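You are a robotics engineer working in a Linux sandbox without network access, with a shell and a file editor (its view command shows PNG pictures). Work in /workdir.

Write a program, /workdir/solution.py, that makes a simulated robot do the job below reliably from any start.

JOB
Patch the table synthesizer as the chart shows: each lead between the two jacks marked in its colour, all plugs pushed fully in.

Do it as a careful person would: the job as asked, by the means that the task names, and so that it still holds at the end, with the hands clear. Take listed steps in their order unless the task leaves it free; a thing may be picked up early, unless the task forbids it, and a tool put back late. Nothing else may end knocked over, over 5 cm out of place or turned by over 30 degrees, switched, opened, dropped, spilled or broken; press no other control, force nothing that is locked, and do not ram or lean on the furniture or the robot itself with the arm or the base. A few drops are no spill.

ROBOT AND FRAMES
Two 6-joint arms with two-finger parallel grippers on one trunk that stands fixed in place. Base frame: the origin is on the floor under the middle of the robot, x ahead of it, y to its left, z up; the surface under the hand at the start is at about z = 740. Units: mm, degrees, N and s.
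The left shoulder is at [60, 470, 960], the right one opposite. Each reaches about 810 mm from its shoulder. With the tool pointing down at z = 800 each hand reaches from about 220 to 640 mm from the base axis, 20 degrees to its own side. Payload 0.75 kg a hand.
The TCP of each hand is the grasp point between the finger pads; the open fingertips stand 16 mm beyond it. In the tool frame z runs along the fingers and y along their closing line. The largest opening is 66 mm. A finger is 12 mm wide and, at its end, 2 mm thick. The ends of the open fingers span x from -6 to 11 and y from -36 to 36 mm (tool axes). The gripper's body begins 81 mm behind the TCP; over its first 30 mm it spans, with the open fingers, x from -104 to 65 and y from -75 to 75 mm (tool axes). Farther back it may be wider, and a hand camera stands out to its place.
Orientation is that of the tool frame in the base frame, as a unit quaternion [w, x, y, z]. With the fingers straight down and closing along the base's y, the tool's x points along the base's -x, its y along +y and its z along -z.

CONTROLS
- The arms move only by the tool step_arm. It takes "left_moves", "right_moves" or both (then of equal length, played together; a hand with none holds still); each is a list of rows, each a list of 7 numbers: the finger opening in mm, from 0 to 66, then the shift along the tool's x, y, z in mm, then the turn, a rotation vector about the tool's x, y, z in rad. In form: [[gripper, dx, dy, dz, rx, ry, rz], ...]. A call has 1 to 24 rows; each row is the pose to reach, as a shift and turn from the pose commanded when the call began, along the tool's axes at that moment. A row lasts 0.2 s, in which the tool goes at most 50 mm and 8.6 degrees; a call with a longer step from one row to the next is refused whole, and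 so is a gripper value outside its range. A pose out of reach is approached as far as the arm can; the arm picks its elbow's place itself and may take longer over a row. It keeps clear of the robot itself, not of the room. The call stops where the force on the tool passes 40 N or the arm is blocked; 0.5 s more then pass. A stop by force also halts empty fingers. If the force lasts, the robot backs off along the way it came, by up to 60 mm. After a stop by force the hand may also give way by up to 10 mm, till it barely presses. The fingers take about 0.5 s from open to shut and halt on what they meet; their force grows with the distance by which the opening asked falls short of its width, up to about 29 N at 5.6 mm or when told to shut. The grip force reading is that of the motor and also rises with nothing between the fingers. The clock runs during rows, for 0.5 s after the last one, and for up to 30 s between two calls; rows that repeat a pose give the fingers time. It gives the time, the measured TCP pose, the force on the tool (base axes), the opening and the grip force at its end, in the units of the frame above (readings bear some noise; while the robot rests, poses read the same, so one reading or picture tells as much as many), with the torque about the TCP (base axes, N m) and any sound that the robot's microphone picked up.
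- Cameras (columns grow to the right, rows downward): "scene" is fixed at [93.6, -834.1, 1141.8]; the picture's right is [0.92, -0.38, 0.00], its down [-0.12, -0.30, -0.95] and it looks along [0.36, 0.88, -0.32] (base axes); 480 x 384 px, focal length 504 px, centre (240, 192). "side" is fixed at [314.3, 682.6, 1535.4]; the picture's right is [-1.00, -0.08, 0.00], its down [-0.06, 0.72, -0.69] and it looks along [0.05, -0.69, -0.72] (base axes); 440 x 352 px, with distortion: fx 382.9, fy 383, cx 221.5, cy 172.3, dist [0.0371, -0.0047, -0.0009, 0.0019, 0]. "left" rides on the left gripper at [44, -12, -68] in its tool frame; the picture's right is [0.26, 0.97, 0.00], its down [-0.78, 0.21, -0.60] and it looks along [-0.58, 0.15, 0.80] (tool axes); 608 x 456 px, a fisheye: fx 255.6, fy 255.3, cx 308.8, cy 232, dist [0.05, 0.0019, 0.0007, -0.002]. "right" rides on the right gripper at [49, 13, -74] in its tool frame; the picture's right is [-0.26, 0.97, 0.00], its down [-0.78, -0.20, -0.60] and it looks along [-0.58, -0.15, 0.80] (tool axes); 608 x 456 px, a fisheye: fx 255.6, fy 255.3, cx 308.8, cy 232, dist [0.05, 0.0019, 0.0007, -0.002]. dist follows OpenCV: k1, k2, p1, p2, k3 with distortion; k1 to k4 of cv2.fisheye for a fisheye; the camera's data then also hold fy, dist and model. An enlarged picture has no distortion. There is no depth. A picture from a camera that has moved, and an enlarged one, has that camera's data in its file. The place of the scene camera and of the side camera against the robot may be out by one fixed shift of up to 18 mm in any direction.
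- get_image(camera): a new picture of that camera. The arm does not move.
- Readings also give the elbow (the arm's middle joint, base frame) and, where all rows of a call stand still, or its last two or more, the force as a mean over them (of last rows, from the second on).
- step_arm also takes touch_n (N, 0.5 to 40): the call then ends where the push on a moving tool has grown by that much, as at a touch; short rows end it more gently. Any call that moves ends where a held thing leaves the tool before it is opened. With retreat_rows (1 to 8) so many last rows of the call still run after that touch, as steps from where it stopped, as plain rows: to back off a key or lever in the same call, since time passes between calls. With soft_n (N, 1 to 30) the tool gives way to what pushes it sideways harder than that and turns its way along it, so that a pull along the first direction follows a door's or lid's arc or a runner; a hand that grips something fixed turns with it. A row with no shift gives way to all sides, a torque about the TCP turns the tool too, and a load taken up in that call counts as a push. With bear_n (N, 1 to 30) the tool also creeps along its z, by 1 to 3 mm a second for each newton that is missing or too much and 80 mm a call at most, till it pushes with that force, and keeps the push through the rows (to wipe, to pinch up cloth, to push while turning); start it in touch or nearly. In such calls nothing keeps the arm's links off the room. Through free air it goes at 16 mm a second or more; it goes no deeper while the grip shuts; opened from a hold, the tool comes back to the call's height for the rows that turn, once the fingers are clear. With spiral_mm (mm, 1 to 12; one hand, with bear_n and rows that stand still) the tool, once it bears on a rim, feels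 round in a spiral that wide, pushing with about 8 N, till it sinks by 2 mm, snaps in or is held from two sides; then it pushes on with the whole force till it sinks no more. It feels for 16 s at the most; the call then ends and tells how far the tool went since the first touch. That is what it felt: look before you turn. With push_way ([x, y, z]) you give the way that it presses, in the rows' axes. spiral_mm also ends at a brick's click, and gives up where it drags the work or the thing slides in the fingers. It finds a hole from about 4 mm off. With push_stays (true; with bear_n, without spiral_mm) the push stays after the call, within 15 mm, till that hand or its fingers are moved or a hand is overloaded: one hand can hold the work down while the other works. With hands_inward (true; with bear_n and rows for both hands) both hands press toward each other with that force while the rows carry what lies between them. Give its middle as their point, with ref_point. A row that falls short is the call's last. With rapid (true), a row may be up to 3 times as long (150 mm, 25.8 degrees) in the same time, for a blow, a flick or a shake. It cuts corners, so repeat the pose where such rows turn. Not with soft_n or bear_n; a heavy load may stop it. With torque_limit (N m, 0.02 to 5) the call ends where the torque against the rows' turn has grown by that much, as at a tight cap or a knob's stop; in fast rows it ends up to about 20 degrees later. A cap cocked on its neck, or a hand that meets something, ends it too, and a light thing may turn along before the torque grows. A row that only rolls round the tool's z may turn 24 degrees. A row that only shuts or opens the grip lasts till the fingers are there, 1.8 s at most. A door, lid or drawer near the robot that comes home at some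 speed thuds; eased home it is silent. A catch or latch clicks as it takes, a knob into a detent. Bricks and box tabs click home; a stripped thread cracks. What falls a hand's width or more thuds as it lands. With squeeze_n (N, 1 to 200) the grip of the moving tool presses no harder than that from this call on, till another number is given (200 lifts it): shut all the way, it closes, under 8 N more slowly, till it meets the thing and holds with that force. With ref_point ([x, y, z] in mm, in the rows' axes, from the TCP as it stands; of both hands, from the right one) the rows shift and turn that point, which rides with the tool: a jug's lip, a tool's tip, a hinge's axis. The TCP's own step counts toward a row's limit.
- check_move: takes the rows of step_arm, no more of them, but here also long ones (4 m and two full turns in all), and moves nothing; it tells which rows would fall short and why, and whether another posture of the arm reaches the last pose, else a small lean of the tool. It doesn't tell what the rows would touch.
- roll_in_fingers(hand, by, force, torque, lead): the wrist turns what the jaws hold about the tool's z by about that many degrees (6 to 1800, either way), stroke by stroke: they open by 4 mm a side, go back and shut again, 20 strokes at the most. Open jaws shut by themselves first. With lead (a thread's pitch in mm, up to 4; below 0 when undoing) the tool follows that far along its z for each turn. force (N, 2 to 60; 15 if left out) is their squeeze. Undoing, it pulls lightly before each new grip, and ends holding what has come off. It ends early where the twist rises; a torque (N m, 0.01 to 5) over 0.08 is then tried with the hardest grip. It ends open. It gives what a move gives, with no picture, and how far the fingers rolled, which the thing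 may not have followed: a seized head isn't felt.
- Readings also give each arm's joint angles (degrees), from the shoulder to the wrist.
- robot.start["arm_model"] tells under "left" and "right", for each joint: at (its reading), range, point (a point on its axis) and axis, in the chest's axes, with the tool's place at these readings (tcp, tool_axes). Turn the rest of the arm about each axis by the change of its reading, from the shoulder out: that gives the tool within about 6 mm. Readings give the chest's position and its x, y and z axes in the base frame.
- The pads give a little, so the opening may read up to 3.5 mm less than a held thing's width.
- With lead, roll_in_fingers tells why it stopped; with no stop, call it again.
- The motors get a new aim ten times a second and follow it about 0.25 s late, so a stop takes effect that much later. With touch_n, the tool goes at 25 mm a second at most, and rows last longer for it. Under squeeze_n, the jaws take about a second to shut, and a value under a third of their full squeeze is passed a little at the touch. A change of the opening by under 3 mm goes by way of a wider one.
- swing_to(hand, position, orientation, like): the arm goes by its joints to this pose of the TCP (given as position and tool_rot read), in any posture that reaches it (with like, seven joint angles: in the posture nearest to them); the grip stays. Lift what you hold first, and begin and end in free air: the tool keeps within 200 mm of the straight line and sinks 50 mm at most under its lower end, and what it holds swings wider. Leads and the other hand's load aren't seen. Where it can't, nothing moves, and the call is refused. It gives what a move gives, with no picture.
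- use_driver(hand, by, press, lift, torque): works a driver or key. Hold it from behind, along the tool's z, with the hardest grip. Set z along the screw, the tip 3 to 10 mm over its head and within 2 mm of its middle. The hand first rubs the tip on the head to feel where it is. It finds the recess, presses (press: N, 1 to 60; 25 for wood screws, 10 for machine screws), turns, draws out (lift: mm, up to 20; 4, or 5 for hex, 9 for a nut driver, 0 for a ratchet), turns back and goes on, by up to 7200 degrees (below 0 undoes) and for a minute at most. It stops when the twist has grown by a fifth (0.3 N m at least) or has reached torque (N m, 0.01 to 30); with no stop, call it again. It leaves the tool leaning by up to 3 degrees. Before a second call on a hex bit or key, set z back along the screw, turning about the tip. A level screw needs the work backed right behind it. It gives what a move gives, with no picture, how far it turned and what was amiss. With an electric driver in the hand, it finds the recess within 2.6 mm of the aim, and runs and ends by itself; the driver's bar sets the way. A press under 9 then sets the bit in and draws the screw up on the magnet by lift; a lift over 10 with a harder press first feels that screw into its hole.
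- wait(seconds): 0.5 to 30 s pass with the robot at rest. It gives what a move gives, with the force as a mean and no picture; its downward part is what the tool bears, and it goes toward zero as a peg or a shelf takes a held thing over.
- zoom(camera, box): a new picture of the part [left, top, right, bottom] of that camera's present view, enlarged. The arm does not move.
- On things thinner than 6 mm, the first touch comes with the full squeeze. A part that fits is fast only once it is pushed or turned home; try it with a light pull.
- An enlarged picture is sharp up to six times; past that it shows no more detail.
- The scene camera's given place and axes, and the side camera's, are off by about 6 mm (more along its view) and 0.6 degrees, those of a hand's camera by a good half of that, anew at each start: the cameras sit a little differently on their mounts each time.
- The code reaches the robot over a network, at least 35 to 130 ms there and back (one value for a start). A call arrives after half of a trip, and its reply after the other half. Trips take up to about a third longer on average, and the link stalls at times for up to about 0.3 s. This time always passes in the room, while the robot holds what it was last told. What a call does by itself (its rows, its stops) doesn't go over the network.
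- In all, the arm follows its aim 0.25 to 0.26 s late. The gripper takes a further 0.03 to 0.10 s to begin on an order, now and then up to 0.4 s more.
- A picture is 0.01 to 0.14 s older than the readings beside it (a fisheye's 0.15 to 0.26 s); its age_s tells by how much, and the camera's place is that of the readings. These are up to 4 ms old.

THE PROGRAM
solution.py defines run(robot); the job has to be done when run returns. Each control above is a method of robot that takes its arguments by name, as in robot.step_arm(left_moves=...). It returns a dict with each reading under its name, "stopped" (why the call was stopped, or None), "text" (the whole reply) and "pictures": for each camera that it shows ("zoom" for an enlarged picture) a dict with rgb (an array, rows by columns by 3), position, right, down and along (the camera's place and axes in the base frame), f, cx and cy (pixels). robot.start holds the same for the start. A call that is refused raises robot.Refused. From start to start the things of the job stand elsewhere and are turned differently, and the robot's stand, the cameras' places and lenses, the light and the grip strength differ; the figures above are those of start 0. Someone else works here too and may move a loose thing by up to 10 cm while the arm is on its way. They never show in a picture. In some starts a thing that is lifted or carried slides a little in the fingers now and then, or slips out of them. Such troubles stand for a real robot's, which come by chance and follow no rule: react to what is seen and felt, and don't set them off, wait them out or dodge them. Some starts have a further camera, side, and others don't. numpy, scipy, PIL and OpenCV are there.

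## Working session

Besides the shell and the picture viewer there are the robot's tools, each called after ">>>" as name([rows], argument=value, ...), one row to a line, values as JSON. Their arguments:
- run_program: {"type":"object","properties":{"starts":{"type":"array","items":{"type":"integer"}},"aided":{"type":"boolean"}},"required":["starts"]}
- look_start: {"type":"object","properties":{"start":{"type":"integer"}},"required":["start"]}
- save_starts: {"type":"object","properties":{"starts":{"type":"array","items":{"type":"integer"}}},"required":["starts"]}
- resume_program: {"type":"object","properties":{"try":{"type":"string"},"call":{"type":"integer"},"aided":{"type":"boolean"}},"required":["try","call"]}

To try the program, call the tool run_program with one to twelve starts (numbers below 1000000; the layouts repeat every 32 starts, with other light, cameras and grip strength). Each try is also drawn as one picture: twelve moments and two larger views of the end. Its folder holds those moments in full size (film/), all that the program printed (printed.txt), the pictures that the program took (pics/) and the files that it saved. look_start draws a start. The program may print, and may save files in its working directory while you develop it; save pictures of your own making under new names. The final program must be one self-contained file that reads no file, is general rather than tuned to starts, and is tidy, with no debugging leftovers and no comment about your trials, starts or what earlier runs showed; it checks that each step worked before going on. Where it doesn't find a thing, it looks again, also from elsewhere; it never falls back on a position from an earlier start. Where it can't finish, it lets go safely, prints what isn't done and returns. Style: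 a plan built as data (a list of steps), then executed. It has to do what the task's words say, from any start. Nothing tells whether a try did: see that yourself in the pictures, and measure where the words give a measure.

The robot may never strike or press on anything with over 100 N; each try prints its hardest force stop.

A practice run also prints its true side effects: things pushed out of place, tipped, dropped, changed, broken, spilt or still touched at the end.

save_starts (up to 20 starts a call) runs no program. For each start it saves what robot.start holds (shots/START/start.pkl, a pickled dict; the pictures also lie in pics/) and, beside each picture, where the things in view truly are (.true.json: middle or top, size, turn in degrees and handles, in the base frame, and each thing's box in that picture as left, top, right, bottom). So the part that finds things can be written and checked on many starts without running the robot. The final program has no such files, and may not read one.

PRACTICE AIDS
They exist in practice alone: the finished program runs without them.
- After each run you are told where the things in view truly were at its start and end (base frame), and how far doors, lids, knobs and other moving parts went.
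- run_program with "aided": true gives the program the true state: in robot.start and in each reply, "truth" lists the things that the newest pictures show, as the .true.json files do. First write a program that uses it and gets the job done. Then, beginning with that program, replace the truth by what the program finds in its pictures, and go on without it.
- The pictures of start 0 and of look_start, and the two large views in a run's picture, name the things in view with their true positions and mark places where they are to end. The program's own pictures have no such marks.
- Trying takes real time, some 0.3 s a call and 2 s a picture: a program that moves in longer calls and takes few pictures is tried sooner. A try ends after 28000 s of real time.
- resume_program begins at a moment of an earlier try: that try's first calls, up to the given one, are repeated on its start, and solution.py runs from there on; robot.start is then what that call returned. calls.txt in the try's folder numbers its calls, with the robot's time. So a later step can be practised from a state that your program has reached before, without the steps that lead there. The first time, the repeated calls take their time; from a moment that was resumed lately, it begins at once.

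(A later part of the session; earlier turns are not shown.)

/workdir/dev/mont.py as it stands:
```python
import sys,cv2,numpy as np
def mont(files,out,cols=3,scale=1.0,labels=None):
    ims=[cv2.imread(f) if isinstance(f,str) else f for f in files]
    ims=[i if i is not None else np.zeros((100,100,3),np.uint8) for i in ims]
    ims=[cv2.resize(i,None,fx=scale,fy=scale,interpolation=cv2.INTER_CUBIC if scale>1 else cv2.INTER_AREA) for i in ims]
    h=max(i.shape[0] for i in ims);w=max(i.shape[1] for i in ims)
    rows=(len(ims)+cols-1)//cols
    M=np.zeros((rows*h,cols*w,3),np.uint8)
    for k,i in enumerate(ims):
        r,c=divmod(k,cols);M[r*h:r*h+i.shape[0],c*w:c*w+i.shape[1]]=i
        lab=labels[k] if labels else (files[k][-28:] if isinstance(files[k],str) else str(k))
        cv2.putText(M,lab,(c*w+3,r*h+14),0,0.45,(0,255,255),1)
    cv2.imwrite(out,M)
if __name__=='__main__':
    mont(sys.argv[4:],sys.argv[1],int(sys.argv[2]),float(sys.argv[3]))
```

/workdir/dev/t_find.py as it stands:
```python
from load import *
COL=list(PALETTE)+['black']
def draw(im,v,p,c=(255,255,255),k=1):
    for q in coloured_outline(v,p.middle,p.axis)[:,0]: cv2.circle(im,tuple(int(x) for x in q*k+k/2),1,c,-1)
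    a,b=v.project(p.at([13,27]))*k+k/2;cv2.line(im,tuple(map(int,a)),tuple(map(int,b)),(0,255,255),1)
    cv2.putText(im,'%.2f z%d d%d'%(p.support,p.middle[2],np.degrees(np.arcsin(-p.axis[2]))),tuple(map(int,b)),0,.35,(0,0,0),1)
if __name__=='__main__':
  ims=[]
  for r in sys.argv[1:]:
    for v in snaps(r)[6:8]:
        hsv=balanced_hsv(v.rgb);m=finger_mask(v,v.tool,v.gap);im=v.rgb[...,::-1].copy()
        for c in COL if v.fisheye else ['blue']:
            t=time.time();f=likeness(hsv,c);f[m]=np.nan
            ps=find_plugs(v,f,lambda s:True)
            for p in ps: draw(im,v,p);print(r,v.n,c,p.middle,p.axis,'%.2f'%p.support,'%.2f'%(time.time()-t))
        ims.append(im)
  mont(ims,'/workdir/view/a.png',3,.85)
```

```bash
cd /workdir && cat src/40_arm* src/50_hand* src/60_bench*
```

```text
# ---------------------------------------------------------------- the arms

JOINTS = [0, 1, 3, 4, 5, 6]


def about_y(angle):
    c, s = np.cos(angle), np.sin(angle)
    return np.array([[c, 0, s], [0, 1, 0], [-s, 0, c]])


def about_z(angle):
    c, s = np.cos(angle), np.sin(angle)
    return np.array([[c, -s, 0], [s, c, 0], [0, 0, 1]])


class Linkage:
    """One arm's kinematics in the base frame."""

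    def __init__(self, model, chest):
        points = np.array(model["point"])
        upper = points[3] - points[1]
        self.shoulder = np.round(chest) + points[1]
        self.lengths = norm(np.array([upper, points[5] - points[3], model["tcp"] - points[5]]))
        ahead = np.cross(model["axis"][1], UP)
        self.crook = np.arctan2(upper @ ahead, upper[2]) - np.radians(model["at"][1])
        self.limits = np.radians(model["range"])[JOINTS]

    def tool(self, q):
        waist = about_z(-q[0])
        forearm = waist @ about_y(q[1] + q[2])
        axes = forearm @ about_z(-q[3]) @ about_y(q[4]) @ about_z(-q[5])
        links = [waist @ about_y(q[1] + self.crook)[:, 2], forearm[:, 2], axes[:, 2]]
        return Pose(axes, self.shoulder + self.lengths @ links)

    def joints(self, tool):
        upper, fore, hand = self.lengths
        wrist = tool.p - hand * tool.R[:, 2] - self.shoulder
        bend = np.arccos(np.clip((wrist @ wrist - upper ** 2 - fore ** 2) / (2 * upper * fore), -1, 1))
        lean = np.arctan2(np.hypot(*wrist[:2]), wrist[2]) - np.arctan2(fore * np.sin(bend), upper + fore * np.cos(bend))
        waist = np.arctan2(wrist[1], wrist[0])
        m = (about_z(waist) @ about_y(lean + bend)).T @ tool.R
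        return np.array([-waist, lean - self.crook, bend + self.crook, -np.arctan2(m[1, 2], m[0, 2]),
                         np.arccos(np.clip(m[2, 2], -1, 1)), -np.arctan2(m[2, 1], -m[2, 0])])


class Calibration:
    """A Kalman filter over the panel's pose and each arm's joint offsets and camera mount."""

    ARM_SPREAD = np.repeat([0.04, 6, 0.008], [6, 3, 3])

    def __init__(self):
        self.state = np.zeros(28)
        self.spread = np.r_[60, 60, 2, 0.2, self.ARM_SPREAD, self.ARM_SPREAD]
        self.covariance = np.diag(self.spread ** 2)

    @staticmethod
    def panel(state):
        return Pose(about_z(state[3]), state[:3])

    def expect(self, measure, noise):
        """The slopes and the covariance of something that depends on the state."""
        slopes = slopes_of(measure, self.state, self.spread * 1e-3)
        covariance = slopes @ self.covariance @ slopes.T
        return slopes, covariance + np.diag(np.square(noise) + 0.005 * np.diag(covariance))

    def learn(self, slopes, before, change, after):
        """Takes in that the thing expected turned out changed by so much, with this covariance."""
        gain = self.covariance @ slopes.T @ np.linalg.inv(before)
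        self.state = self.state + gain @ change
        self.covariance = self.covariance - gain @ (before - after) @ gain.T


# The angle by which each joint rests behind its aim after it has turned forward, and backward.
LAG_FORWARD = np.radians([0.14, 0.75, 0.38, 0.13, 0.2, 0.1])
LAG_BACKWARD = -np.radians([0.14, 1.25, 0.38, 0.13, 0.2, 0.1])


def tool_axes(facing, lean=0.0, sway=0.0):
    """Fingers down and the camera looking toward `facing`; a lean points the fingers that way too."""
    axes = about_z(np.radians(facing)) @ turn([np.radians(sway), 0, 0]) @ about_y(-np.radians(lean))
    return axes * [-1, 1, -1]


def placed(axes, point, on_tool=GRIP):
    """The tool's pose that brings a point of the tool to a point of the room."""
    return Pose(axes, point - axes @ on_tool)


class Hand:
    """One arm with its gripper and camera. Poses are true ones, in the panel's frame."""

    def __init__(self, robot, name, calibration):
        self.robot, self.name, self.calibration = robot, name, calibration
        self.side = 1 if name == "left" else -1
        first = 4 if name == "left" else 16
        self.offsets, self.mount_error = slice(first, first + 6), slice(first + 6, first + 12)
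        self.linkage = Linkage(robot.start["arm_model"][name], robot.start["chest position"])
        self.note(robot.start)
        self.aim, self.opening, self.lag = self.reading, 66.0, np.zeros(6)
        self.lens = View(robot.start["pictures"][name])
        self.told_mount = self.reading.inverse() @ self.lens.told

    def note(self, reply):
        self.reply = reply
        axes = Rotation.from_quat(np.roll(reply[self.name + "_tool_rot"], -1)).as_matrix()
        self.reading = Pose(axes, reply[self.name + "_position"])
        self.angles = self.linkage.joints(self.reading)
        self.gap = reply[self.name + "_finger_gap"]

    def tool_at(self, angles, state):
        return Calibration.panel(state).inverse() @ self.linkage.tool(angles + state[self.offsets])

    def mount_at(self, state):
        return self.told_mount.nudged(state[self.mount_error])

    @property
    def pose(self):
        return self.tool_at(self.angles, self.calibration.state)

    @property
    def mount(self):
        return self.mount_at(self.calibration.state)

    def angles_for(self, pose):
        state = self.calibration.state
        return self.linkage.joints(Calibration.panel(state) @ pose) - state[self.offsets]

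    def ease(self, pose):
        """By how many degrees the arm stays clear of its limits and of awkward postures at this pose."""
        q = self.angles_for(pose)
        low, high = self.linkage.limits.T
        return np.degrees(min(*(q - low), *(high - q), q[2] - 0.42, q[4] - 0.25, 1.6 - abs(q[3])))

    def strain(self, pose):
        """A cost for the arm's posture at this pose; infinite where it is out of reach."""
        q = self.angles_for(pose)
        low, high = self.linkage.limits.T
        ease = np.degrees(min(3 * min(*(q - low), *(high - q)) - 0.1, q[2] - 0.42, q[4] - 0.25, 1.6 - abs(q[3])))
        return max(12 - ease, 0) ** 2 / 25 if ease > 0 else np.inf

    def way_through(self, goals, pace):
        """Joint angles along straight lines through the goals, one set for each row."""
        way, here = [], self.angles
        for goal in goals:
            there = self.angles_for(goal)
            start, end = self.linkage.tool(here).p, self.linkage.tool(there).p
            turns = [self.linkage.tool(q).R for q in np.linspace(here, there, 5)]
            swing = sum(norm(turn_vector(a.T @ b)) for a, b in zip(turns, turns[1:]))
            count = int(max(norm(end - start) / pace, swing / 0.135)) + 1
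            for part in np.arange(1, count) / count:
                axes = self.linkage.tool(here + (there - here) * part).R
                way.append(self.linkage.joints(Pose(axes, start + (end - start) * part)))
            way.append(there)
            here = there
        return way

    def move(self, *goals, opening=None, pace=42, rest=0, free=True, **options):
        """Goes through the goals, aiming each joint ahead by its lag. Tells whether it got there unhindered."""
        self.opening = self.opening if opening is None else opening
        aims, last = [self.aim], self.angles
        for angles in self.way_through(goals, pace):
            moving = np.abs(angles - last) > 3e-4
            self.lag = np.where(moving, np.where(angles > last, LAG_FORWARD, LAG_BACKWARD), self.lag)
            last = np.where(moving, angles, last)
            previous = aims[-1]
            twist = previous.twist_to(self.linkage.tool(angles + self.lag))
            count = int(max(norm(twist[:3]) / 49, norm(twist[3:]) / 0.148)) + 1
            aims += [previous.nudged(twist * (i + 1) / count) for i in range(count)]
        unhindered = self.play(aims[1:] + aims[-1:] * rest or aims, options)
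        miss = self.linkage.tool(last).twist_to(self.reading)
        if unhindered and goals and free and norm(miss[:3]) < 12:
            self.aim = self.aim.nudged(0.35 * miss)
        return unhindered

    def play(self, aims, options):
        while aims:
            steps = [self.aim.inverse() @ aim for aim in aims[:20]]
            rows = [[float(v) for v in (self.opening, *step.p, *turn_vector(step.R))] for step in steps]
            self.note(self.robot.step_arm(**{self.name + "_moves": rows}, **options))
            self.aim, aims = aims[len(rows) - 1], aims[len(rows):]
            if self.reply["stopped"]:
                self.aim, self.lag = self.reading, np.zeros(6)
                return False
        return True

    def picture(self, around=None, size=180):
        """A picture from the hand's camera, enlarged round a point if one is given."""
        self.lens.pose = self.pose @ self.mount
        if around is None:
            return View(self.robot.get_image(camera=self.name)["pictures"][self.name], self.lens.pose)
        limit = np.array(self.lens.rgb.shape[1::-1]) - size
        corner = np.clip(self.lens.project(around) - np.divide(size, 2), 0, limit)
        box = [int(v) for v in (*corner, *(corner + size))]
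        return View(self.robot.zoom(camera=self.name, box=box)["pictures"]["zoom"], self.lens.pose)

    def take_bearings(self, view):
        """Corrects the view's pose and the calibration by the jacks in it. Tells whether it could."""
        guess = view.pose
        slopes, before = self.calibration.expect(
            lambda state: guess.twist_to(self.tool_at(self.angles, state) @ self.mount_at(state)),
            np.repeat([0.8, 0.003], 3))
        after = locate_camera(view, before)
        if after is not None:
            self.calibration.learn(slopes, before, guess.twist_to(view.pose), after)
        return after is not None

    def find_fingertips(self):
        """Learns where the camera sits from the fingertips' outline. Tells whether it saw them well."""
        view, mount = self.picture(self.pose(GRIP), 220), self.mount
        view.pose = mount
        grey = cv2.cvtColor(view.rgb, cv2.COLOR_RGB2GRAY).astype(np.float32)
        field = -np.minimum(cv2.GaussianBlur(grey, (0, 0), 1), 130) / 100
        points = np.concatenate([np.linspace(*edge, 14)[1:-1] for edge in FINGER_EDGES]) + [0, self.gap / 2, 0]
        runs = np.repeat(FINGER_EDGES[:, 1] - FINGER_EDGES[:, 0], 12, 0)
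        points, runs = np.r_[points, points * [1, -1, 1]], np.r_[runs, runs * [-1, 1, -1]]
        pairs = np.stack([points, points + unit(np.cross(points - mount.p, runs))], 1)
        shifts = np.mgrid[-8:9:1.3, -8:9:1.3, -21:22:3].reshape(3, -1).T @ mount.R.T
        best = shifts[np.argmax(contrast(field, view.project(pairs[::2] + shifts[:, None, None]), 1.2))]
        shift = fit_outline(lambda by: view.project(pairs + by), field, best, [3, 3, 3], (2, 1, 1, 0.5))
        self.seen = contrast(field, view.project(pairs + shift), 0.4)
        if self.seen < 0.3:
            return False
        slopes, before = self.calibration.expect(lambda state: self.mount_at(state).inverse()(GRIP), np.full(3, 0.25))
        self.calibration.learn(slopes, before, shift @ mount.R, np.zeros((3, 3)))
        return True


# ---------------------------------------------------------------- choosing poses

SLANT = 40  # the angle between the fingers and a plug that is ready to go in
SLANTS = (25, 50)  # the range of that angle that will do
BEHIND = 4  # how far the middle of a held plug is to lie behind the hinge
AJAR = 21  # the opening with which the fingers go round a plug
OVERHEAD = 150  # above the loops of the seated leads


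def slant_of(held):
    return np.degrees(np.arctan2(held.axis[0], held.axis[2]))


def held_at(slant):
    axis = np.array([np.sin(np.radians(slant)), 0, np.cos(np.radians(slant))])
    return Plug(HINGE - BEHIND * axis, axis)


def upright(held, facing, point):
    """The tool's pose that stands the held plug upright with its tip at this point."""
    axes = tool_axes(facing, slant_of(held))
    return placed(turn(np.cross(axes @ held.axis, -UP)) @ axes, point, held.at(PIN))


def seated_in(jack):
    return Plug(JACKS[jack] + BODY * UP, -UP)


def cheapest(options):
    """Of (cost, choice) pairs, the one of least cost; (inf, None) where none will do."""
    return min([(np.inf, None), *options], key=lambda option: option[0])


class Bench:
    """What stands where, and which poses of a hand keep clear of it."""

    def __init__(self):
        self.seated = {}  # jack: colour
        self.loose = {}  # colour: plugs, as last seen
        self.chart = None

    def crowding(self, hand, poses, gap, but=None):
        """How badly the hand would be hemmed in at each of these poses."""
        balls = hand_balls(gap, hand.mount)
        points = np.array([pose(balls[:, :3]) for pose in poses])
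        beyond = np.maximum([FRONT, -FLANK, -999] - points, points - [BACK, FLANK, 0])
        solid = np.minimum(points[..., 2] - TABLE, norm(np.maximum(beyond, 0)) + np.minimum(beyond.max(-1), 0))
        margins = balls[:, 3] + np.clip((8 - balls[:, 2]) / 5, -2, 8)
        cost = np.max(np.maximum(margins - solid, 0), 1) ** 2
        rods = [(knob, UP, 5, 11, 0.5) for knob in KNOBS]
        rods += [(plug.at(-9), plug.axis, 18, RADIUS, 0.15) for plugs in self.loose.values() for plug in plugs
                 if but is None or norm(plug.middle - but.middle) > 9]
        rods += [(JACKS[jack], UP, *shape) for jack in self.seated for shape in ((23, RADIUS + 1, 0.5), (36, 3, 0.1), (65, 6, 0.005))]
        for foot, way, length, radius, weight in rods:
            if norm(foot - points[:, 0]).min() < 150:
                offsets = points - foot
                distance = norm(offsets - np.clip(offsets @ way, 0, length)[..., None] * way) - radius
                cost += weight * np.max(np.maximum(np.maximum(margins, 3) - distance, 0), 1) ** 2
        return cost

    def best_of(self, hand, options, gap, but=None):
        """Of (cost, pose, choice) triples, the cost and choice of the best one within reach."""
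        options = [(cost + hand.strain(pose), pose, choice) for cost, pose, choice in options]
        options = [option for option in options if np.isfinite(option[0])]
        crowding = self.crowding(hand, [option[1] for option in options], gap, but) if options else []
        return cheapest((cost + more, choice) for (cost, _, choice), more in zip(options, crowding))

    def outlook(self, hand, target, facing, lean, distance):
        """A pose that shows the target in the free part of the picture, about as asked."""
        eye = hand.mount.p + distance * unit([-0.13, 0, 1])
        options = [((turned ** 2 + 2 * leaned ** 2 + 2 * sway ** 2) / 300,
                    placed(tool_axes(facing + turned, lean + leaned, sway), np.array(target, float), eye))
                   for turned in (-20, 0, 20) for leaned in (-24, -12, 0, 12, 24) for sway in (-24, -12, 0, 12, 24)]
        return cheapest((cost + hand.strain(pose), pose) for cost, pose in options)[1]

    def grasp(self, hand, plug):
        """The cost and the pose of the best grip on a plug, with its pin on the camera's side."""
        tips = np.array([(x, y, 16) for x in (-1.5, 8.2) for y in (-8, 8)])
        options = []
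        for tilt in range(0, 50, 8):
            for way in np.linspace(0, 360, 1 + tilt // 2, endpoint=False):
                fingers = heading(way) * np.sin(np.radians(tilt)) - UP * np.cos(np.radians(tilt))
                slant, across = angle_between(fingers, plug.axis), unit(np.cross(fingers, plug.axis))
                if not SLANT - 6 < slant < 115:
                    continue
                axes = np.column_stack([np.cross(across, fingers), across, fingers])
                for skewed, aside in ((0, 0), (0, -2.5), (0, 2.5), (-0.17, 0), (0.17, 0)):
                    pose = placed(axes @ about_z(skewed), plug.middle + aside * across, held_at(slant).middle)
                    ground = min(ground_under(plug.middle), plug.middle[2] - RADIUS)
                    back = max(ground + 0.5 - pose(tips)[:, 2].min(), 0) / -fingers[2]
                    cost = (tilt / 22) ** 2 + back ** 2 + abs(aside) / 6 + 10 * abs(skewed) + 2.5 * (slant > SLANT + 6)
                    pose = pose.shifted(-back * fingers)
                    if back < 3.5:
                        options.append((cost, pose, pose))
        return self.best_of(hand, options, AJAR, plug)

    def facing(self, hand, held, jack):
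        """The cost and the facing with which the hand best seats the held plug in this jack."""
        bottom = JACKS[jack] - (PIN - BODY) * UP
        return self.best_of(hand, [(((facing + 15 * hand.side) / 50) ** 2, upright(held, facing, bottom), facing)
                                   for facing in range(-120, 121, 6)], AJAR - 3)

    def ledge(self, hand, anchor):
        """The best place on the synthesizer's front edge for turning the held plug."""
        options = []
        for y in range(-154, 155, 14):
            edge = np.array([FRONT, y, 0])
            cost = abs(y - hand.pose.p[1]) / 50 + sum(6 * (norm(JACKS[jack] - edge) < 32) for jack in self.seated)
            if anchor is not None:
                cost += max(norm(JACKS[anchor] - edge) - 150, 0) / 8
            options.append((cost, placed(tool_axes(0, 20), edge + [-14, 0, -30]), edge))
        return self.best_of(hand, options, 12)[1]
```

```bash
cd /workdir && cat src/70_job* dev/f1.py dev/dbg.py dev/mk.sh
```

```text
# ---------------------------------------------------------------- the job

class Setback(Exception):
    """A step did not work out."""


class Job:
    def __init__(self, robot):
        self.calibration, self.bench = Calibration(), Bench()
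        self.calibration.state[:3] = 450, 0, 740 - TABLE
        self.hands = [Hand(robot, name, self.calibration) for name in ("left", "right")]
        self.parked, self.chart = set(), {}

    # ------------------------------------------------------------ getting about

    def travel(self, hand, *goals, height=OVERHEAD, **options):
        """Goes up to this height, across, and down through the goals."""
        def raised(pose):
            return pose.shifted(UP * max(height - pose(GRIP)[2], 0))

        near = norm((hand.pose.p - goals[0].p)[:2]) < 40
        if not hand.move(*([] if near else [raised(hand.pose), raised(goals[0])]), *goals, rest=1, **options):
            raise Setback(f"the {hand.name} hand was stopped on its way")

    def park(self, hand):
        if hand not in self.parked:
            aside = Pose(tool_axes(10 * hand.side), [340, 450 * hand.side, 990])
            self.travel(hand, Calibration.panel(self.calibration.state).inverse() @ aside)
            self.parked.add(hand)

    def use(self, hand):
        """Makes room for this hand."""
        self.park(self.other(hand))
        self.parked.discard(hand)

    def other(self, hand):
        return self.hands[hand is self.hands[0]]

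    def look(self, hand, x, y, facing, lean, distance, **options):
        """A picture of a place; y and the facing count toward the hand's own side."""
        pose = self.bench.outlook(hand, (x, y * hand.side, 0), facing * hand.side, lean, distance)
        if pose is not None:
            self.use(hand)
            self.travel(hand, pose, **options)
        return hand.picture()

    # ------------------------------------------------------------ finding things

    def find_panel(self, hand, **options):
        """Looks for the jacks where they were, and else wherever they have got to."""
        for look in ((-10, 20, -10, 20, 290), (-30, 120, -10, 10, 320), (30, -60, -20, 30, 320), (-90, 0, 0, 5, 300)):
            view = self.look(hand, *look, **options)
            if hand.take_bearings(view) and len(view.free_jacks) > 2:
                return
            known = self.calibration.covariance.copy()
            self.calibration.covariance[:4, :4] += np.diag(np.square([60, 60, 0.5, 0.2]))
            view.pose = hand.pose @ hand.mount
            if hand.take_bearings(view):
                return
            self.calibration.covariance = known
        raise Setback("the synthesizer's jacks are not to be seen")

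    def calibrate(self, hand):
        self.find_panel(hand, opening=50)
        fingers = bearings = 0
        for look in ((0, 30, 0, 20, 240), (0, 60, -60, 5, 200), (0, 70, 40, 15, 190), (-10, 30, -25, 42, 150)):
            bearings += hand.take_bearings(self.look(hand, *look, height=0))
            fingers = fingers or hand.find_fingertips()
        if not fingers or bearings < 2:
            raise Setback(f"the {hand.name} hand could not be measured against the panel")

    def may_be_plug(self, view, spot):
        """Whether a loose plug could lie at this spot, with nothing else on the line of sight to it."""
        others = [*(KNOBS + 7 * UP), *(JACKS[jack] + z * UP for jack in self.bench.seated for z in (7, 20))]
        return (-230 < spot[0] < 320 and abs(spot[1]) < 520
                and norm(np.cross(others - spot, unit(spot - view.pose.p))).min() > 8)

    def fields(self, hand, view, colours):
        hsv, hidden = balanced_hsv(view.rgb), finger_mask(view, view.pose @ hand.mount.inverse(), hand.gap)
        hidden |= ~view.shows(np.stack(np.indices(hidden.shape)[::-1], -1))
        return {colour: np.where(hidden, np.float32("nan"), likeness(hsv, colour)) for colour in colours}

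    def plugs_near(self, hand, spot, colour):
        """The plugs of this colour in an enlarged picture of a spot. Notes their neighbours too."""
        distance = norm(spot - hand.pose(hand.mount.p))
        view = hand.picture(spot, int(np.clip(80 * hand.lens.focal[0] / distance, 70, 200)))
        found = {name: find_plugs(view, field, lambda point: self.may_be_plug(view, point))
                 for name, field in self.fields(hand, view, COLOURS).items()}
        self.bench.loose = {name: [plug for plug in plugs if plug.support > 0.55] for name, plugs in found.items()}
        return found[colour]

    def search(self, colour, hand):
        """Finds a loose plug of this colour and the hand to take it with."""
        side, front, back, outer = (50, 275, 90, 0, 230), (-75, 90, 0, 3, 240), (90, 90, 0, 15, 260), (50, 420, 90, 0, 260)
        looks = [front, side, back] if colour in self.moved else [side, front, back]
        looks = [(hand, look) for look in looks] + [(self.other(hand), look) for look in looks]
        for hand, look in looks + [(hand, outer) for hand in self.hands]:
            view = self.look(hand, *look, opening=66)
            if look in (front, back):
                hand.take_bearings(view)
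            spots = spot_plugs(view, self.fields(hand, view, [colour])[colour], lambda spot: self.may_be_plug(view, spot))
            options, seen = [], []
            for spot, _ in spots[:4]:
                if any(norm(np.cross(spot - plug.middle, unit(spot - view.pose.p))) < 15 for plug in seen):
                    continue
                for plug in self.plugs_near(hand, spot, colour):
                    if plug.support > 0.55:
                        seen.append(plug)
                        options += [(self.bench.grasp(taker, plug)[0] + 10 * (1 - plug.support) + self.detour(taker, colour)
                                     + (taker is not hand), (taker, plug)) for taker in self.hands]
                if len(seen) >= len(self.open_jacks(colour)):
                    break
            cost, choice = cheapest(options)
            if choice:
                return choice
        raise Setback(f"no loose {colour} plug was found within reach")

    def open_jacks(self, colour):
        return [jack for jack in self.chart[colour] if jack not in self.bench.seated]

    def anchor(self, colour):
        """The jack that holds this lead's other plug, if any."""
        return next((jack for jack in self.chart[colour] if jack in self.bench.seated), None)

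    def jack_for(self, hand, colour):
        """The open jack of this colour that suits the hand best; None if it reaches none."""
        options = [(self.bench.facing(hand, held_at(SLANT), jack)[0], jack) for jack in self.open_jacks(colour)]
        rival = min(self.bench.facing(self.other(hand), held_at(SLANT), jack)[0] for _, jack in options)
        return cheapest((cost - hand.side * JACKS[jack, 1] / 10, jack) for cost, jack in options if cost < rival + 25)[1]

    def detour(self, hand, colour):
        return 25 * (self.jack_for(hand, colour) is None)

    # ------------------------------------------------------------ handling plugs

    def pick(self, hand, plug, colour):
        """Grips the plug and lifts it. Gives the angle at which it lies in the fingers."""
        self.use(hand)
        for _ in range(4):
            pose = self.bench.grasp(hand, plug)[1]
            if pose is None:
                raise Setback(f"the {colour} plug is out of reach")
            standoff = pose.shifted(-32 * pose.R[:, 2])
            off = hand.pose.twist_to(standoff)
            if norm(off[:3]) < 12 and norm(off[3:]) < 0.35:
                break
            self.travel(hand, standoff.shifted(25 * UP), standoff, opening=32)
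            plug = cheapest((norm(near.middle - plug.middle) - 40 * near.support, near)
                            for near in self.plugs_near(hand, plug.middle, colour))[1]
            if plug is None:
                raise Setback(f"the {colour} plug is not where it was seen")
        hand.move(pose.shifted(-18 * pose.R[:, 2]), opening=AJAR, pace=12)
        hand.move(pose, pace=8, free=False)
        hand.move(opening=0)
        self.moved.add(colour)
        self.bench.loose[colour] = [near for near in self.bench.loose[colour] if near is not plug]
        hand.move(hand.pose.shifted(25 * UP - 10 * pose.R[:, 2]), pace=20)
        self.check_grip(hand)
        return angle_between(pose.R[:, 2], plug.axis)

    def check_grip(self, hand):
        if not 9 < hand.gap < 12.8:
            raise Setback(f"the fingers stand {hand.gap} mm apart, which is not a plug")

    def carry_to_front(self, hand, pose):
        """Takes the held plug to a pose before the synthesizer, round its corner, trailing the lead."""
        here = hand.pose
        way = [here.shifted(UP * max(ground_under(here.p) + 85 - here(GRIP)[2], 0))]
        if here.p[0] > FRONT and abs(here.p[1]) > FLANK:
            side = np.sign(here.p[1])
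            way.append(placed(tool_axes(35 * side, 5), [FRONT - 5, side * (FLANK + 45), 35]))
        self.travel(hand, *way, pose, height=0, pace=30)

    def turn_plug(self, hand, colour):
        """Loosens the grip and wipes the plug's tail over the front edge, so that its pin swings down."""
        edge = self.bench.ledge(hand, self.anchor(colour))
        if edge is None:
            raise Setback("the synthesizer's front edge is out of reach")

        def at(x, z):
            return placed(tool_axes(0, 20), edge + [x, 0, z])

        self.carry_to_front(hand, at(-13, 35))
        self.check_bearings(hand, at(-13, 35))
        self.check_grip(hand)
        hand.move(at(-12, 12), squeeze_n=4, rest=1)
        hand.move(at(-11, -3), at(-9, -12), at(-7, -21), at(-4.5, -22), pace=6, free=False)
        hand.move(at(-16, -20), squeeze_n=200, pace=6)
        hand.move(at(-20, 50))

    def check_bearings(self, hand, pose):
        """Makes sure that the hand is at this pose, even if the synthesizer has been moved."""
        if not hand.take_bearings(hand.picture()):
            self.find_panel(hand)
            self.travel(hand, pose)

    def held_plug(self, hand, slant):
        self.check_grip(hand)
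        view = hand.picture(hand.pose(HINGE), 170)
        held = find_held_plug(view, hand.mount, slant, 10)
        if held.support < 0.45:
            held = max(held, find_held_plug(view, hand.mount, 70, 25), key=lambda plug: plug.support)
        if held.support < 0.33:
            raise Setback("no plug shows between the fingers")
        return held

    def insert(self, hand, held, jack):
        """Pushes the held plug home in this jack."""
        facing = self.bench.facing(hand, held, jack)[1]
        if facing is None:
            raise Setback("the jack is out of reach")

        def at(height):
            return upright(held, facing, JACKS[jack] + height * UP)

        self.travel(hand, at(45), height=100, pace=30)
        self.check_bearings(hand, at(45))
        for _ in range(5):
            hand.move(at(9), pace=15, rest=1)
            hand.take_bearings(hand.picture())
            held = self.held_plug(hand, slant_of(held))
            if not SLANTS[0] - 5 < slant_of(held) < SLANTS[1] + 4:
                raise Setback("the plug has turned in the fingers")
            hand.move(at(4), pace=4)
            hand.move(at(-6), pace=3, free=False)
            if hand.pose(held.at(PIN))[2] < -3:
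                for depth in (17, 21):
                    hand.move(at(-depth), pace=4, free=False)
                    if "snap" in hand.reply["text"]:
                        return
        raise Setback("the plug would not go in")

    def let_go(self, hand):
        hand.move(opening=AJAR)
        back = hand.pose.shifted(-55 * hand.pose.R[:, 2])
        hand.move(back, back.shifted(40 * UP), pace=25)

    def lay_down(self, hand, slant, y):
        """Lays the held plug on the table before the synthesizer."""
        pose = placed(tool_axes(0, 10), [FRONT - 35, y, TABLE + 8 + 23 * max(np.cos(np.radians(slant - 10)), 0)])
        self.carry_to_front(hand, pose.shifted(70 * UP))
        hand.move(pose, pace=15, free=False)
        self.let_go(hand)

    def pass_across(self, hand, slant):
        """Lays the held plug as far toward the other hand as this one reaches."""
        places = hand.side * np.arange(-150, 151, 10)
        strains = [[taker.strain(placed(tool_axes(0, 10), [FRONT - 35, y, TABLE])) for y in places] for taker in self.hands]
        middle = Calibration.panel(self.calibration.state).inverse()([350, -15 * hand.side, 0])[1]
        y = cheapest((strain + abs(y - middle) / 10, y) for y, strain in zip(places, strains[hand is self.hands[1]]))[1]
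        self.lay_down(hand, slant, y)

    def plug_in(self, colour):
        """Seats one more plug of this lead."""
        for _ in range(3):
            hand, plug = self.search(colour, self.nearest[colour])
            self.active = self.nearest[colour] = hand
            slant = self.pick(hand, plug, colour)
            jack = self.jack_for(hand, colour)
            if jack is not None:
                break
            self.pass_across(hand, slant)
            self.nearest[colour] = self.other(hand)
        else:
            raise Setback(f"the {colour} plug could not be passed to a hand that reaches its jack")
        held = held_at(slant) if slant > SLANTS[1] else self.held_plug(hand, slant)
        for _ in range(2):
            if slant_of(held) > SLANTS[1]:
                self.turn_plug(hand, colour)
                held = self.held_plug(hand, SLANT)
        self.insert(hand, held, jack)
        self.bench.seated[jack] = colour
        self.let_go(hand)

    def recover(self):
        """Frees the working hand of whatever it holds."""
        hand = self.active
        if 3 < hand.gap < AJAR - 2 and hand.pose(GRIP)[2] > 0:
            hand.move(hand.pose.shifted(60 * UP), squeeze_n=200)
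            self.lay_down(hand, 50, np.clip(hand.pose.p[1] + 40 * hand.side, -150, 150))
        else:
            hand.move(hand.pose.shifted(-20 * UP), squeeze_n=200, free=False)
            self.let_go(hand)


CH={'red':(0,8),'yellow':(1,12),'pink':(3,5),'green':(6,9),'blue':(11,16),'purple':(7,17),'black':(19,20),'orange':(15,21)}
def experiment(robot):
    job=Job(robot);L,R=job.hands;job.chart=CH;job.moved=set()
    job.nearest={c:L if c in('yellow','pink','blue','black') else R for c in CH}
    for h in (L,R):
        job.calibrate(h);log('seen',h.seen,h.mount.p,job.calibration.state[:4])
        STATE['tag']='chart'
        job.travel(h,job.bench.outlook(h,(250,0,50),-12*h.side,48,380),opening=66,height=0);v=h.picture();h.take_bearings(v);h.picture([250,0,50],200)
        STATE['tag']=None
    for c in list(CH)[:N]:
        STATE['tag']=c;fails=0
        while job.open_jacks(c) and fails<3:
            try: job.plug_in(c)
            except Setback as e: log('SETBACK',e);print(c,e);fails+=1;job.recover()
            watch(job.calibration,[0,0,0],520);dump()
    print(job.bench.seated)
    for h in (L,R): job.park(h)
def run(robot):
    try: experiment(Spy(robot))
    except Exception: log(traceback.format_exc());print('EXC')
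    dump()
N=2

# ---------------- development helpers
import pickle, time, sys, traceback
np.set_printoptions(precision=2,suppress=True,linewidth=200)
SNAPS=[];LOG=open('log.txt','w');T0=time.time();STATE={'clock':0,'n':0}
def log(*a): print('[%d %.1f %d]'%(STATE['n'],STATE['clock'],time.time()-T0),*a,file=LOG,flush=True)
class Spy:
    def __init__(s,r): s._r=r;s.start=r.start;s.Refused=r.Refused;STATE['robot']=s
    def __getattr__(s,k):
        def f(**kw):
            r=getattr(s._r,k)(**kw);STATE['n']+=1;STATE['clock']=r.get('clock',STATE['clock'])
            if 'truth' in r: STATE['truth']=r['truth']
            ex=[l for l in r['text'].split('\n') if not l.startswith(('clock','left_','right_','chest','left joints','right joints'))]
            if ex and k not in('zoom','get_image'): log('   TEXT',' | '.join(ex))
            return r
        return f
_move=Hand.move
def move(s,*g,**kw):
    ok=_move(s,*g,**kw);e=g[-1].twist_to(s.pose) if g else np.zeros(6)
    log(s.name[0],'move',s.pose(GRIP).round(1),'err',e[:3].round(1),np.degrees(e[3:]).round(1),'F',s.reply[s.name+'_wrist_force'],'gap',s.gap,s.reply[s.name+'_finger_force'],'lag',np.degrees(s.linkage.joints(s.aim)-s.angles),'ease %d'%s.ease(s.pose),kw or '')
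    return ok
Hand.move=move
_pic=Hand.picture
def picture(s,*a,**kw):
    v=_pic(s,*a,**kw);v.n=STATE['n'];v.hand=s.name;v.gap=s.gap;v.tool=s.pose;v.mount=s.mount;v.tag=STATE.get('tag');v.by=sys._getframe(1).f_code.co_name;SNAPS.append(v);return v
Hand.picture=picture
_tb=Hand.take_bearings
def take_bearings(s,v):
    g=v.pose;ok=_tb(s,v);e=g.twist_to(v.pose)
    log(s.name[0],'bearings',ok,e[:3].round(1),np.degrees(e[3:]),ok and (len(v.free_jacks),round(v.misfit,1)));return ok
Hand.take_bearings=take_bearings
def watch(cal,X,size,cam='scene'):
    r=STATE['robot'];v=View(r.start['pictures'][cam]);X=cal.panel(cal.state)(X);u=v.project(X);h=size/2*v.focal[0]/norm(X-v.pose.p)
    H,W=v.rgb.shape[:2]
    try: r.zoom(camera=cam,box=[int(x) for x in (max(0,u[0]-h*1.25),max(0,u[1]-h),min(W,u[0]+h*1.25),min(H,u[1]+h))])
    except r.Refused as e: log('refused',e)
def dump():
    def plain(x): return (x.R,x.p) if isinstance(x,Pose) else x
    pickle.dump([{k:plain(x) for k,x in v.__dict__.items() if k not in('hsv','fields')} for v in SNAPS],open('snaps.pkl','wb'))
def fmt(x):
    if isinstance(x,Plug): return 'Plug(%s %s th%.0f s%.2f)'%(x.middle.round(1),x.axis,slant_of(x),x.support)
    if isinstance(x,Hand): return x.name[0]
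    if isinstance(x,Pose): return 'Pose(%s z%s)'%(x.p.round(),x.R[:,2])
    if isinstance(x,(list,tuple)): return '['+', '.join(map(fmt,x))+']'
    if isinstance(x,float): return '%.1f'%x
    return str(x)
def trace(cls,*names,enter=False):
    for n in names:
        def w(f,n=n):
            def g(s,*a,**k):
                if enter: log('>>',n,fmt(a))
                t=time.process_time();r=f(s,*a,**k);log('<<',n,fmt(a),'->',fmt(r),'cpu %.2f'%(time.process_time()-t));return r
            return g
        setattr(cls,n,w(getattr(cls,n)))
trace(Job,'plug_in','search','pick','turn_plug','insert','pass_across','recover','find_panel',enter=True)
trace(Job,'plugs_near','held_plug');trace(Bench,'grasp','ledge');trace(Hand,'find_fingertips')
def dump():
    def plain(x): return (x.R,x.p) if isinstance(x,Pose) else x
    with open('snaps.pkl','ab') as f:
        for v in SNAPS:
            d={k:plain(x) for k,x in v.__dict__.items()};d['rgb']=cv2.imencode('.jpg',v.rgb,[1,97,cv2.IMWRITE_JPEG_SAMPLING_FACTOR,cv2.IMWRITE_JPEG_SAMPLING_FACTOR_444])[1];pickle.dump(d,f)
    SNAPS.clear()
#!/bin/sh
cd /workdir; cat src/[0-8]*.py dev/dbg.py "$@" > solution.py && python3 -m py_compile solution.py
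```

```bash
cd /workdir && cat dev/lg.sh dev/show.py dev/load.py dev/parse.py; grep -n "insert" runs/012_start14/log.txt | head -20; W=230 sh dev/lg.sh 012_start14 1 2 | head -3; ls runs
```

```text
#!/bin/sh
# lg.sh run from to [grep]
awk -v a=$2 -v b=$3 '{n=substr($1,2)+0; if(n>=a&&n<=b||substr($1,1,1)!="[")print}' /workdir/runs/$1/log.txt | sed 's/ lag \[[^]]*\]//; s/  */ /g; s/\[ /[/g; s/ \]/]/g; s/np.float64//; s/ cpu .*//; s/^\[\([0-9]*\) [^]]*\]/\1/' | grep -E "${4:-.}" | cut -c1-${W:-170}
# show.py run n1 n2 ... : pictures with overlays
from load import *
from t_find import draw
def render(v):
    im=np.ascontiguousarray(v.rgb[...,::-1])
    for J in JACKS:
        q=v.project(J+np.array([6.3*heading(a) for a in range(0,360,45)]+[[0,0,0]]))
        if not v.fisheye:
            for u in q: cv2.circle(im,tuple(int(round(x)) for x in u),1,(0,255,0),-1)
        else: cv2.circle(im,tuple(int(round(x)) for x in q[-1]),1,(0,255,0),-1)
    if v.by=='held_plug':
        p=find_held_plug(v,v.mount,42,12);w=copy.copy(v);w.pose=v.mount
        for q in fine_outline(w,p.middle,p.axis)[:,0]: cv2.circle(im,tuple(int(round(x)) for x in q),1,(255,255,0),-1)
        t=v.tool(p.at(PIN));cv2.drawMarker(im,tuple(int(x) for x in v.project(t*[1,1,0])),(255,0,255),0,8)
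        cv2.putText(im,'tip %s th%.0f s%.2f'%(t.round(1),slant_of(p),p.support),(5,40),0,.6,(0,255,255),2)
    if v.by=='plugs_near' and v.tag:
        f=likeness(balanced_hsv(v.rgb),v.tag);f[finger_mask(v,v.tool,v.gap)]=np.nan
        for p in find_plugs(v,f,lambda s:True): draw(im,v,p)
    return im
if __name__=='__main__':
    ims=[];labs=[];run=None
    for a in sys.argv[1:]:
        if 'start' in a: run=a;continue
        lo,hi=(list(map(int,a.split('-')))*2)[:2] if '-' in a else (int(a),)*2
        for v in snaps(run,lambda d:lo<=d['n']<=hi): ims.append(render(v));labs.append('%s %d %s %s'%(run[4:],v.n,v.by,v.tag))
    c=2 if len(ims)<=4 else 3 if len(ims)<=9 else 4
    mont(ims,'/workdir/view/a.png',c,{2:1,3:.75,4:.6}[c],labs)
import glob,sys,pickle,json,time,os
sys.path.insert(0,'/workdir/dev')
from mont import mont
for _f in sorted(glob.glob('/workdir/src/[0-8]*.py')): exec(compile(open(_f).read(),_f,'exec'))
np.set_printoptions(precision=2,suppress=True,linewidth=200)
def snaps(run,want=lambda d:True):
    out=[];ds=[]
    with open(glob.glob(f'/workdir/runs/{run}')[0]+'/snaps.pkl','rb') as f:
        while True:
            try: d=pickle.load(f)
            except EOFError: break
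            ds+=d if isinstance(d,list) else [d]
    for d in ds:
        if not want(d): continue
        v=View.__new__(View);v.__dict__={k:Pose(*x) if k in('pose','told','tool','mount') else x for k,x in d.items()};out.append(v)
        if v.rgb.ndim<3: v.rgb=cv2.imdecode(v.rgb,1)
    return out
import re,numpy as np,glob
def moves(f):
    for l in open(f):
        if ' move ' in l and 'err' in l:
            a=[list(map(float,x.replace(',',' ').split())) for x in re.findall(r'\[([^\]]*)\]',l.split('{')[0])]
            yield dict(n=a[0][0],t=a[0][1],p=np.array(a[1]),e=np.array(a[2]),F=np.array(a[4]),lag=np.array(a[5]),line=l)
93:[62 74.7 132] >> insert [r, Plug([4.9 0.1 9.5] [ 0.7  -0.01  0.71] th45 s0.59), 8]
150:[107 116.3 247] >> insert [r, Plug([ 6.2  0.3 10.6] [ 0.7  -0.    0.71] th45 s0.51), 8]
218:[159 170.9 389] >> insert [l, Plug([ 6.2 -0.1  8.8] [ 0.66 -0.    0.75] th41 s0.66), 1]
295:[221 230.7 554] >> insert [l, Plug([ 5.8 -0.1 11.7] [ 0.6 -0.   0.8] th37 s0.67), 1]
313:[237 246.2 604] << insert [l, Plug([ 5.8 -0.1 11.7] [ 0.6 -0.   0.8] th37 s0.67), 1] -> None cpu 0.64
1 r move [-112.3 -445.4 185.8] err [0.7 4. 2.3] [0.5 0.1 0.1] F [1.7, 0.9, 2.3] gap 66.1 0.1 ease 50 {'rest': 1}
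2 l move [-69.4 46.2 193.9] err [-1.6 2. 0.1] [0.2 -0.1 0.] F [0.8, -0.4, 1.9] gap 50.2 0.2 ease 43 {'rest': 1, 'opening': 50}
002_start1
004_start2
005_start14
006_start14
007_start0
007_start16
007_start30
007_start31
007_start4
007_start9
008_start0
008_start12
008_start4
008_start9
009_start14
009_start19
009_start2
009_start29
010_start14
010_start19
010_start2
010_start29
011_start14
011_start2
011_start29
012_start14
012_start2
012_start29
012_start31
```

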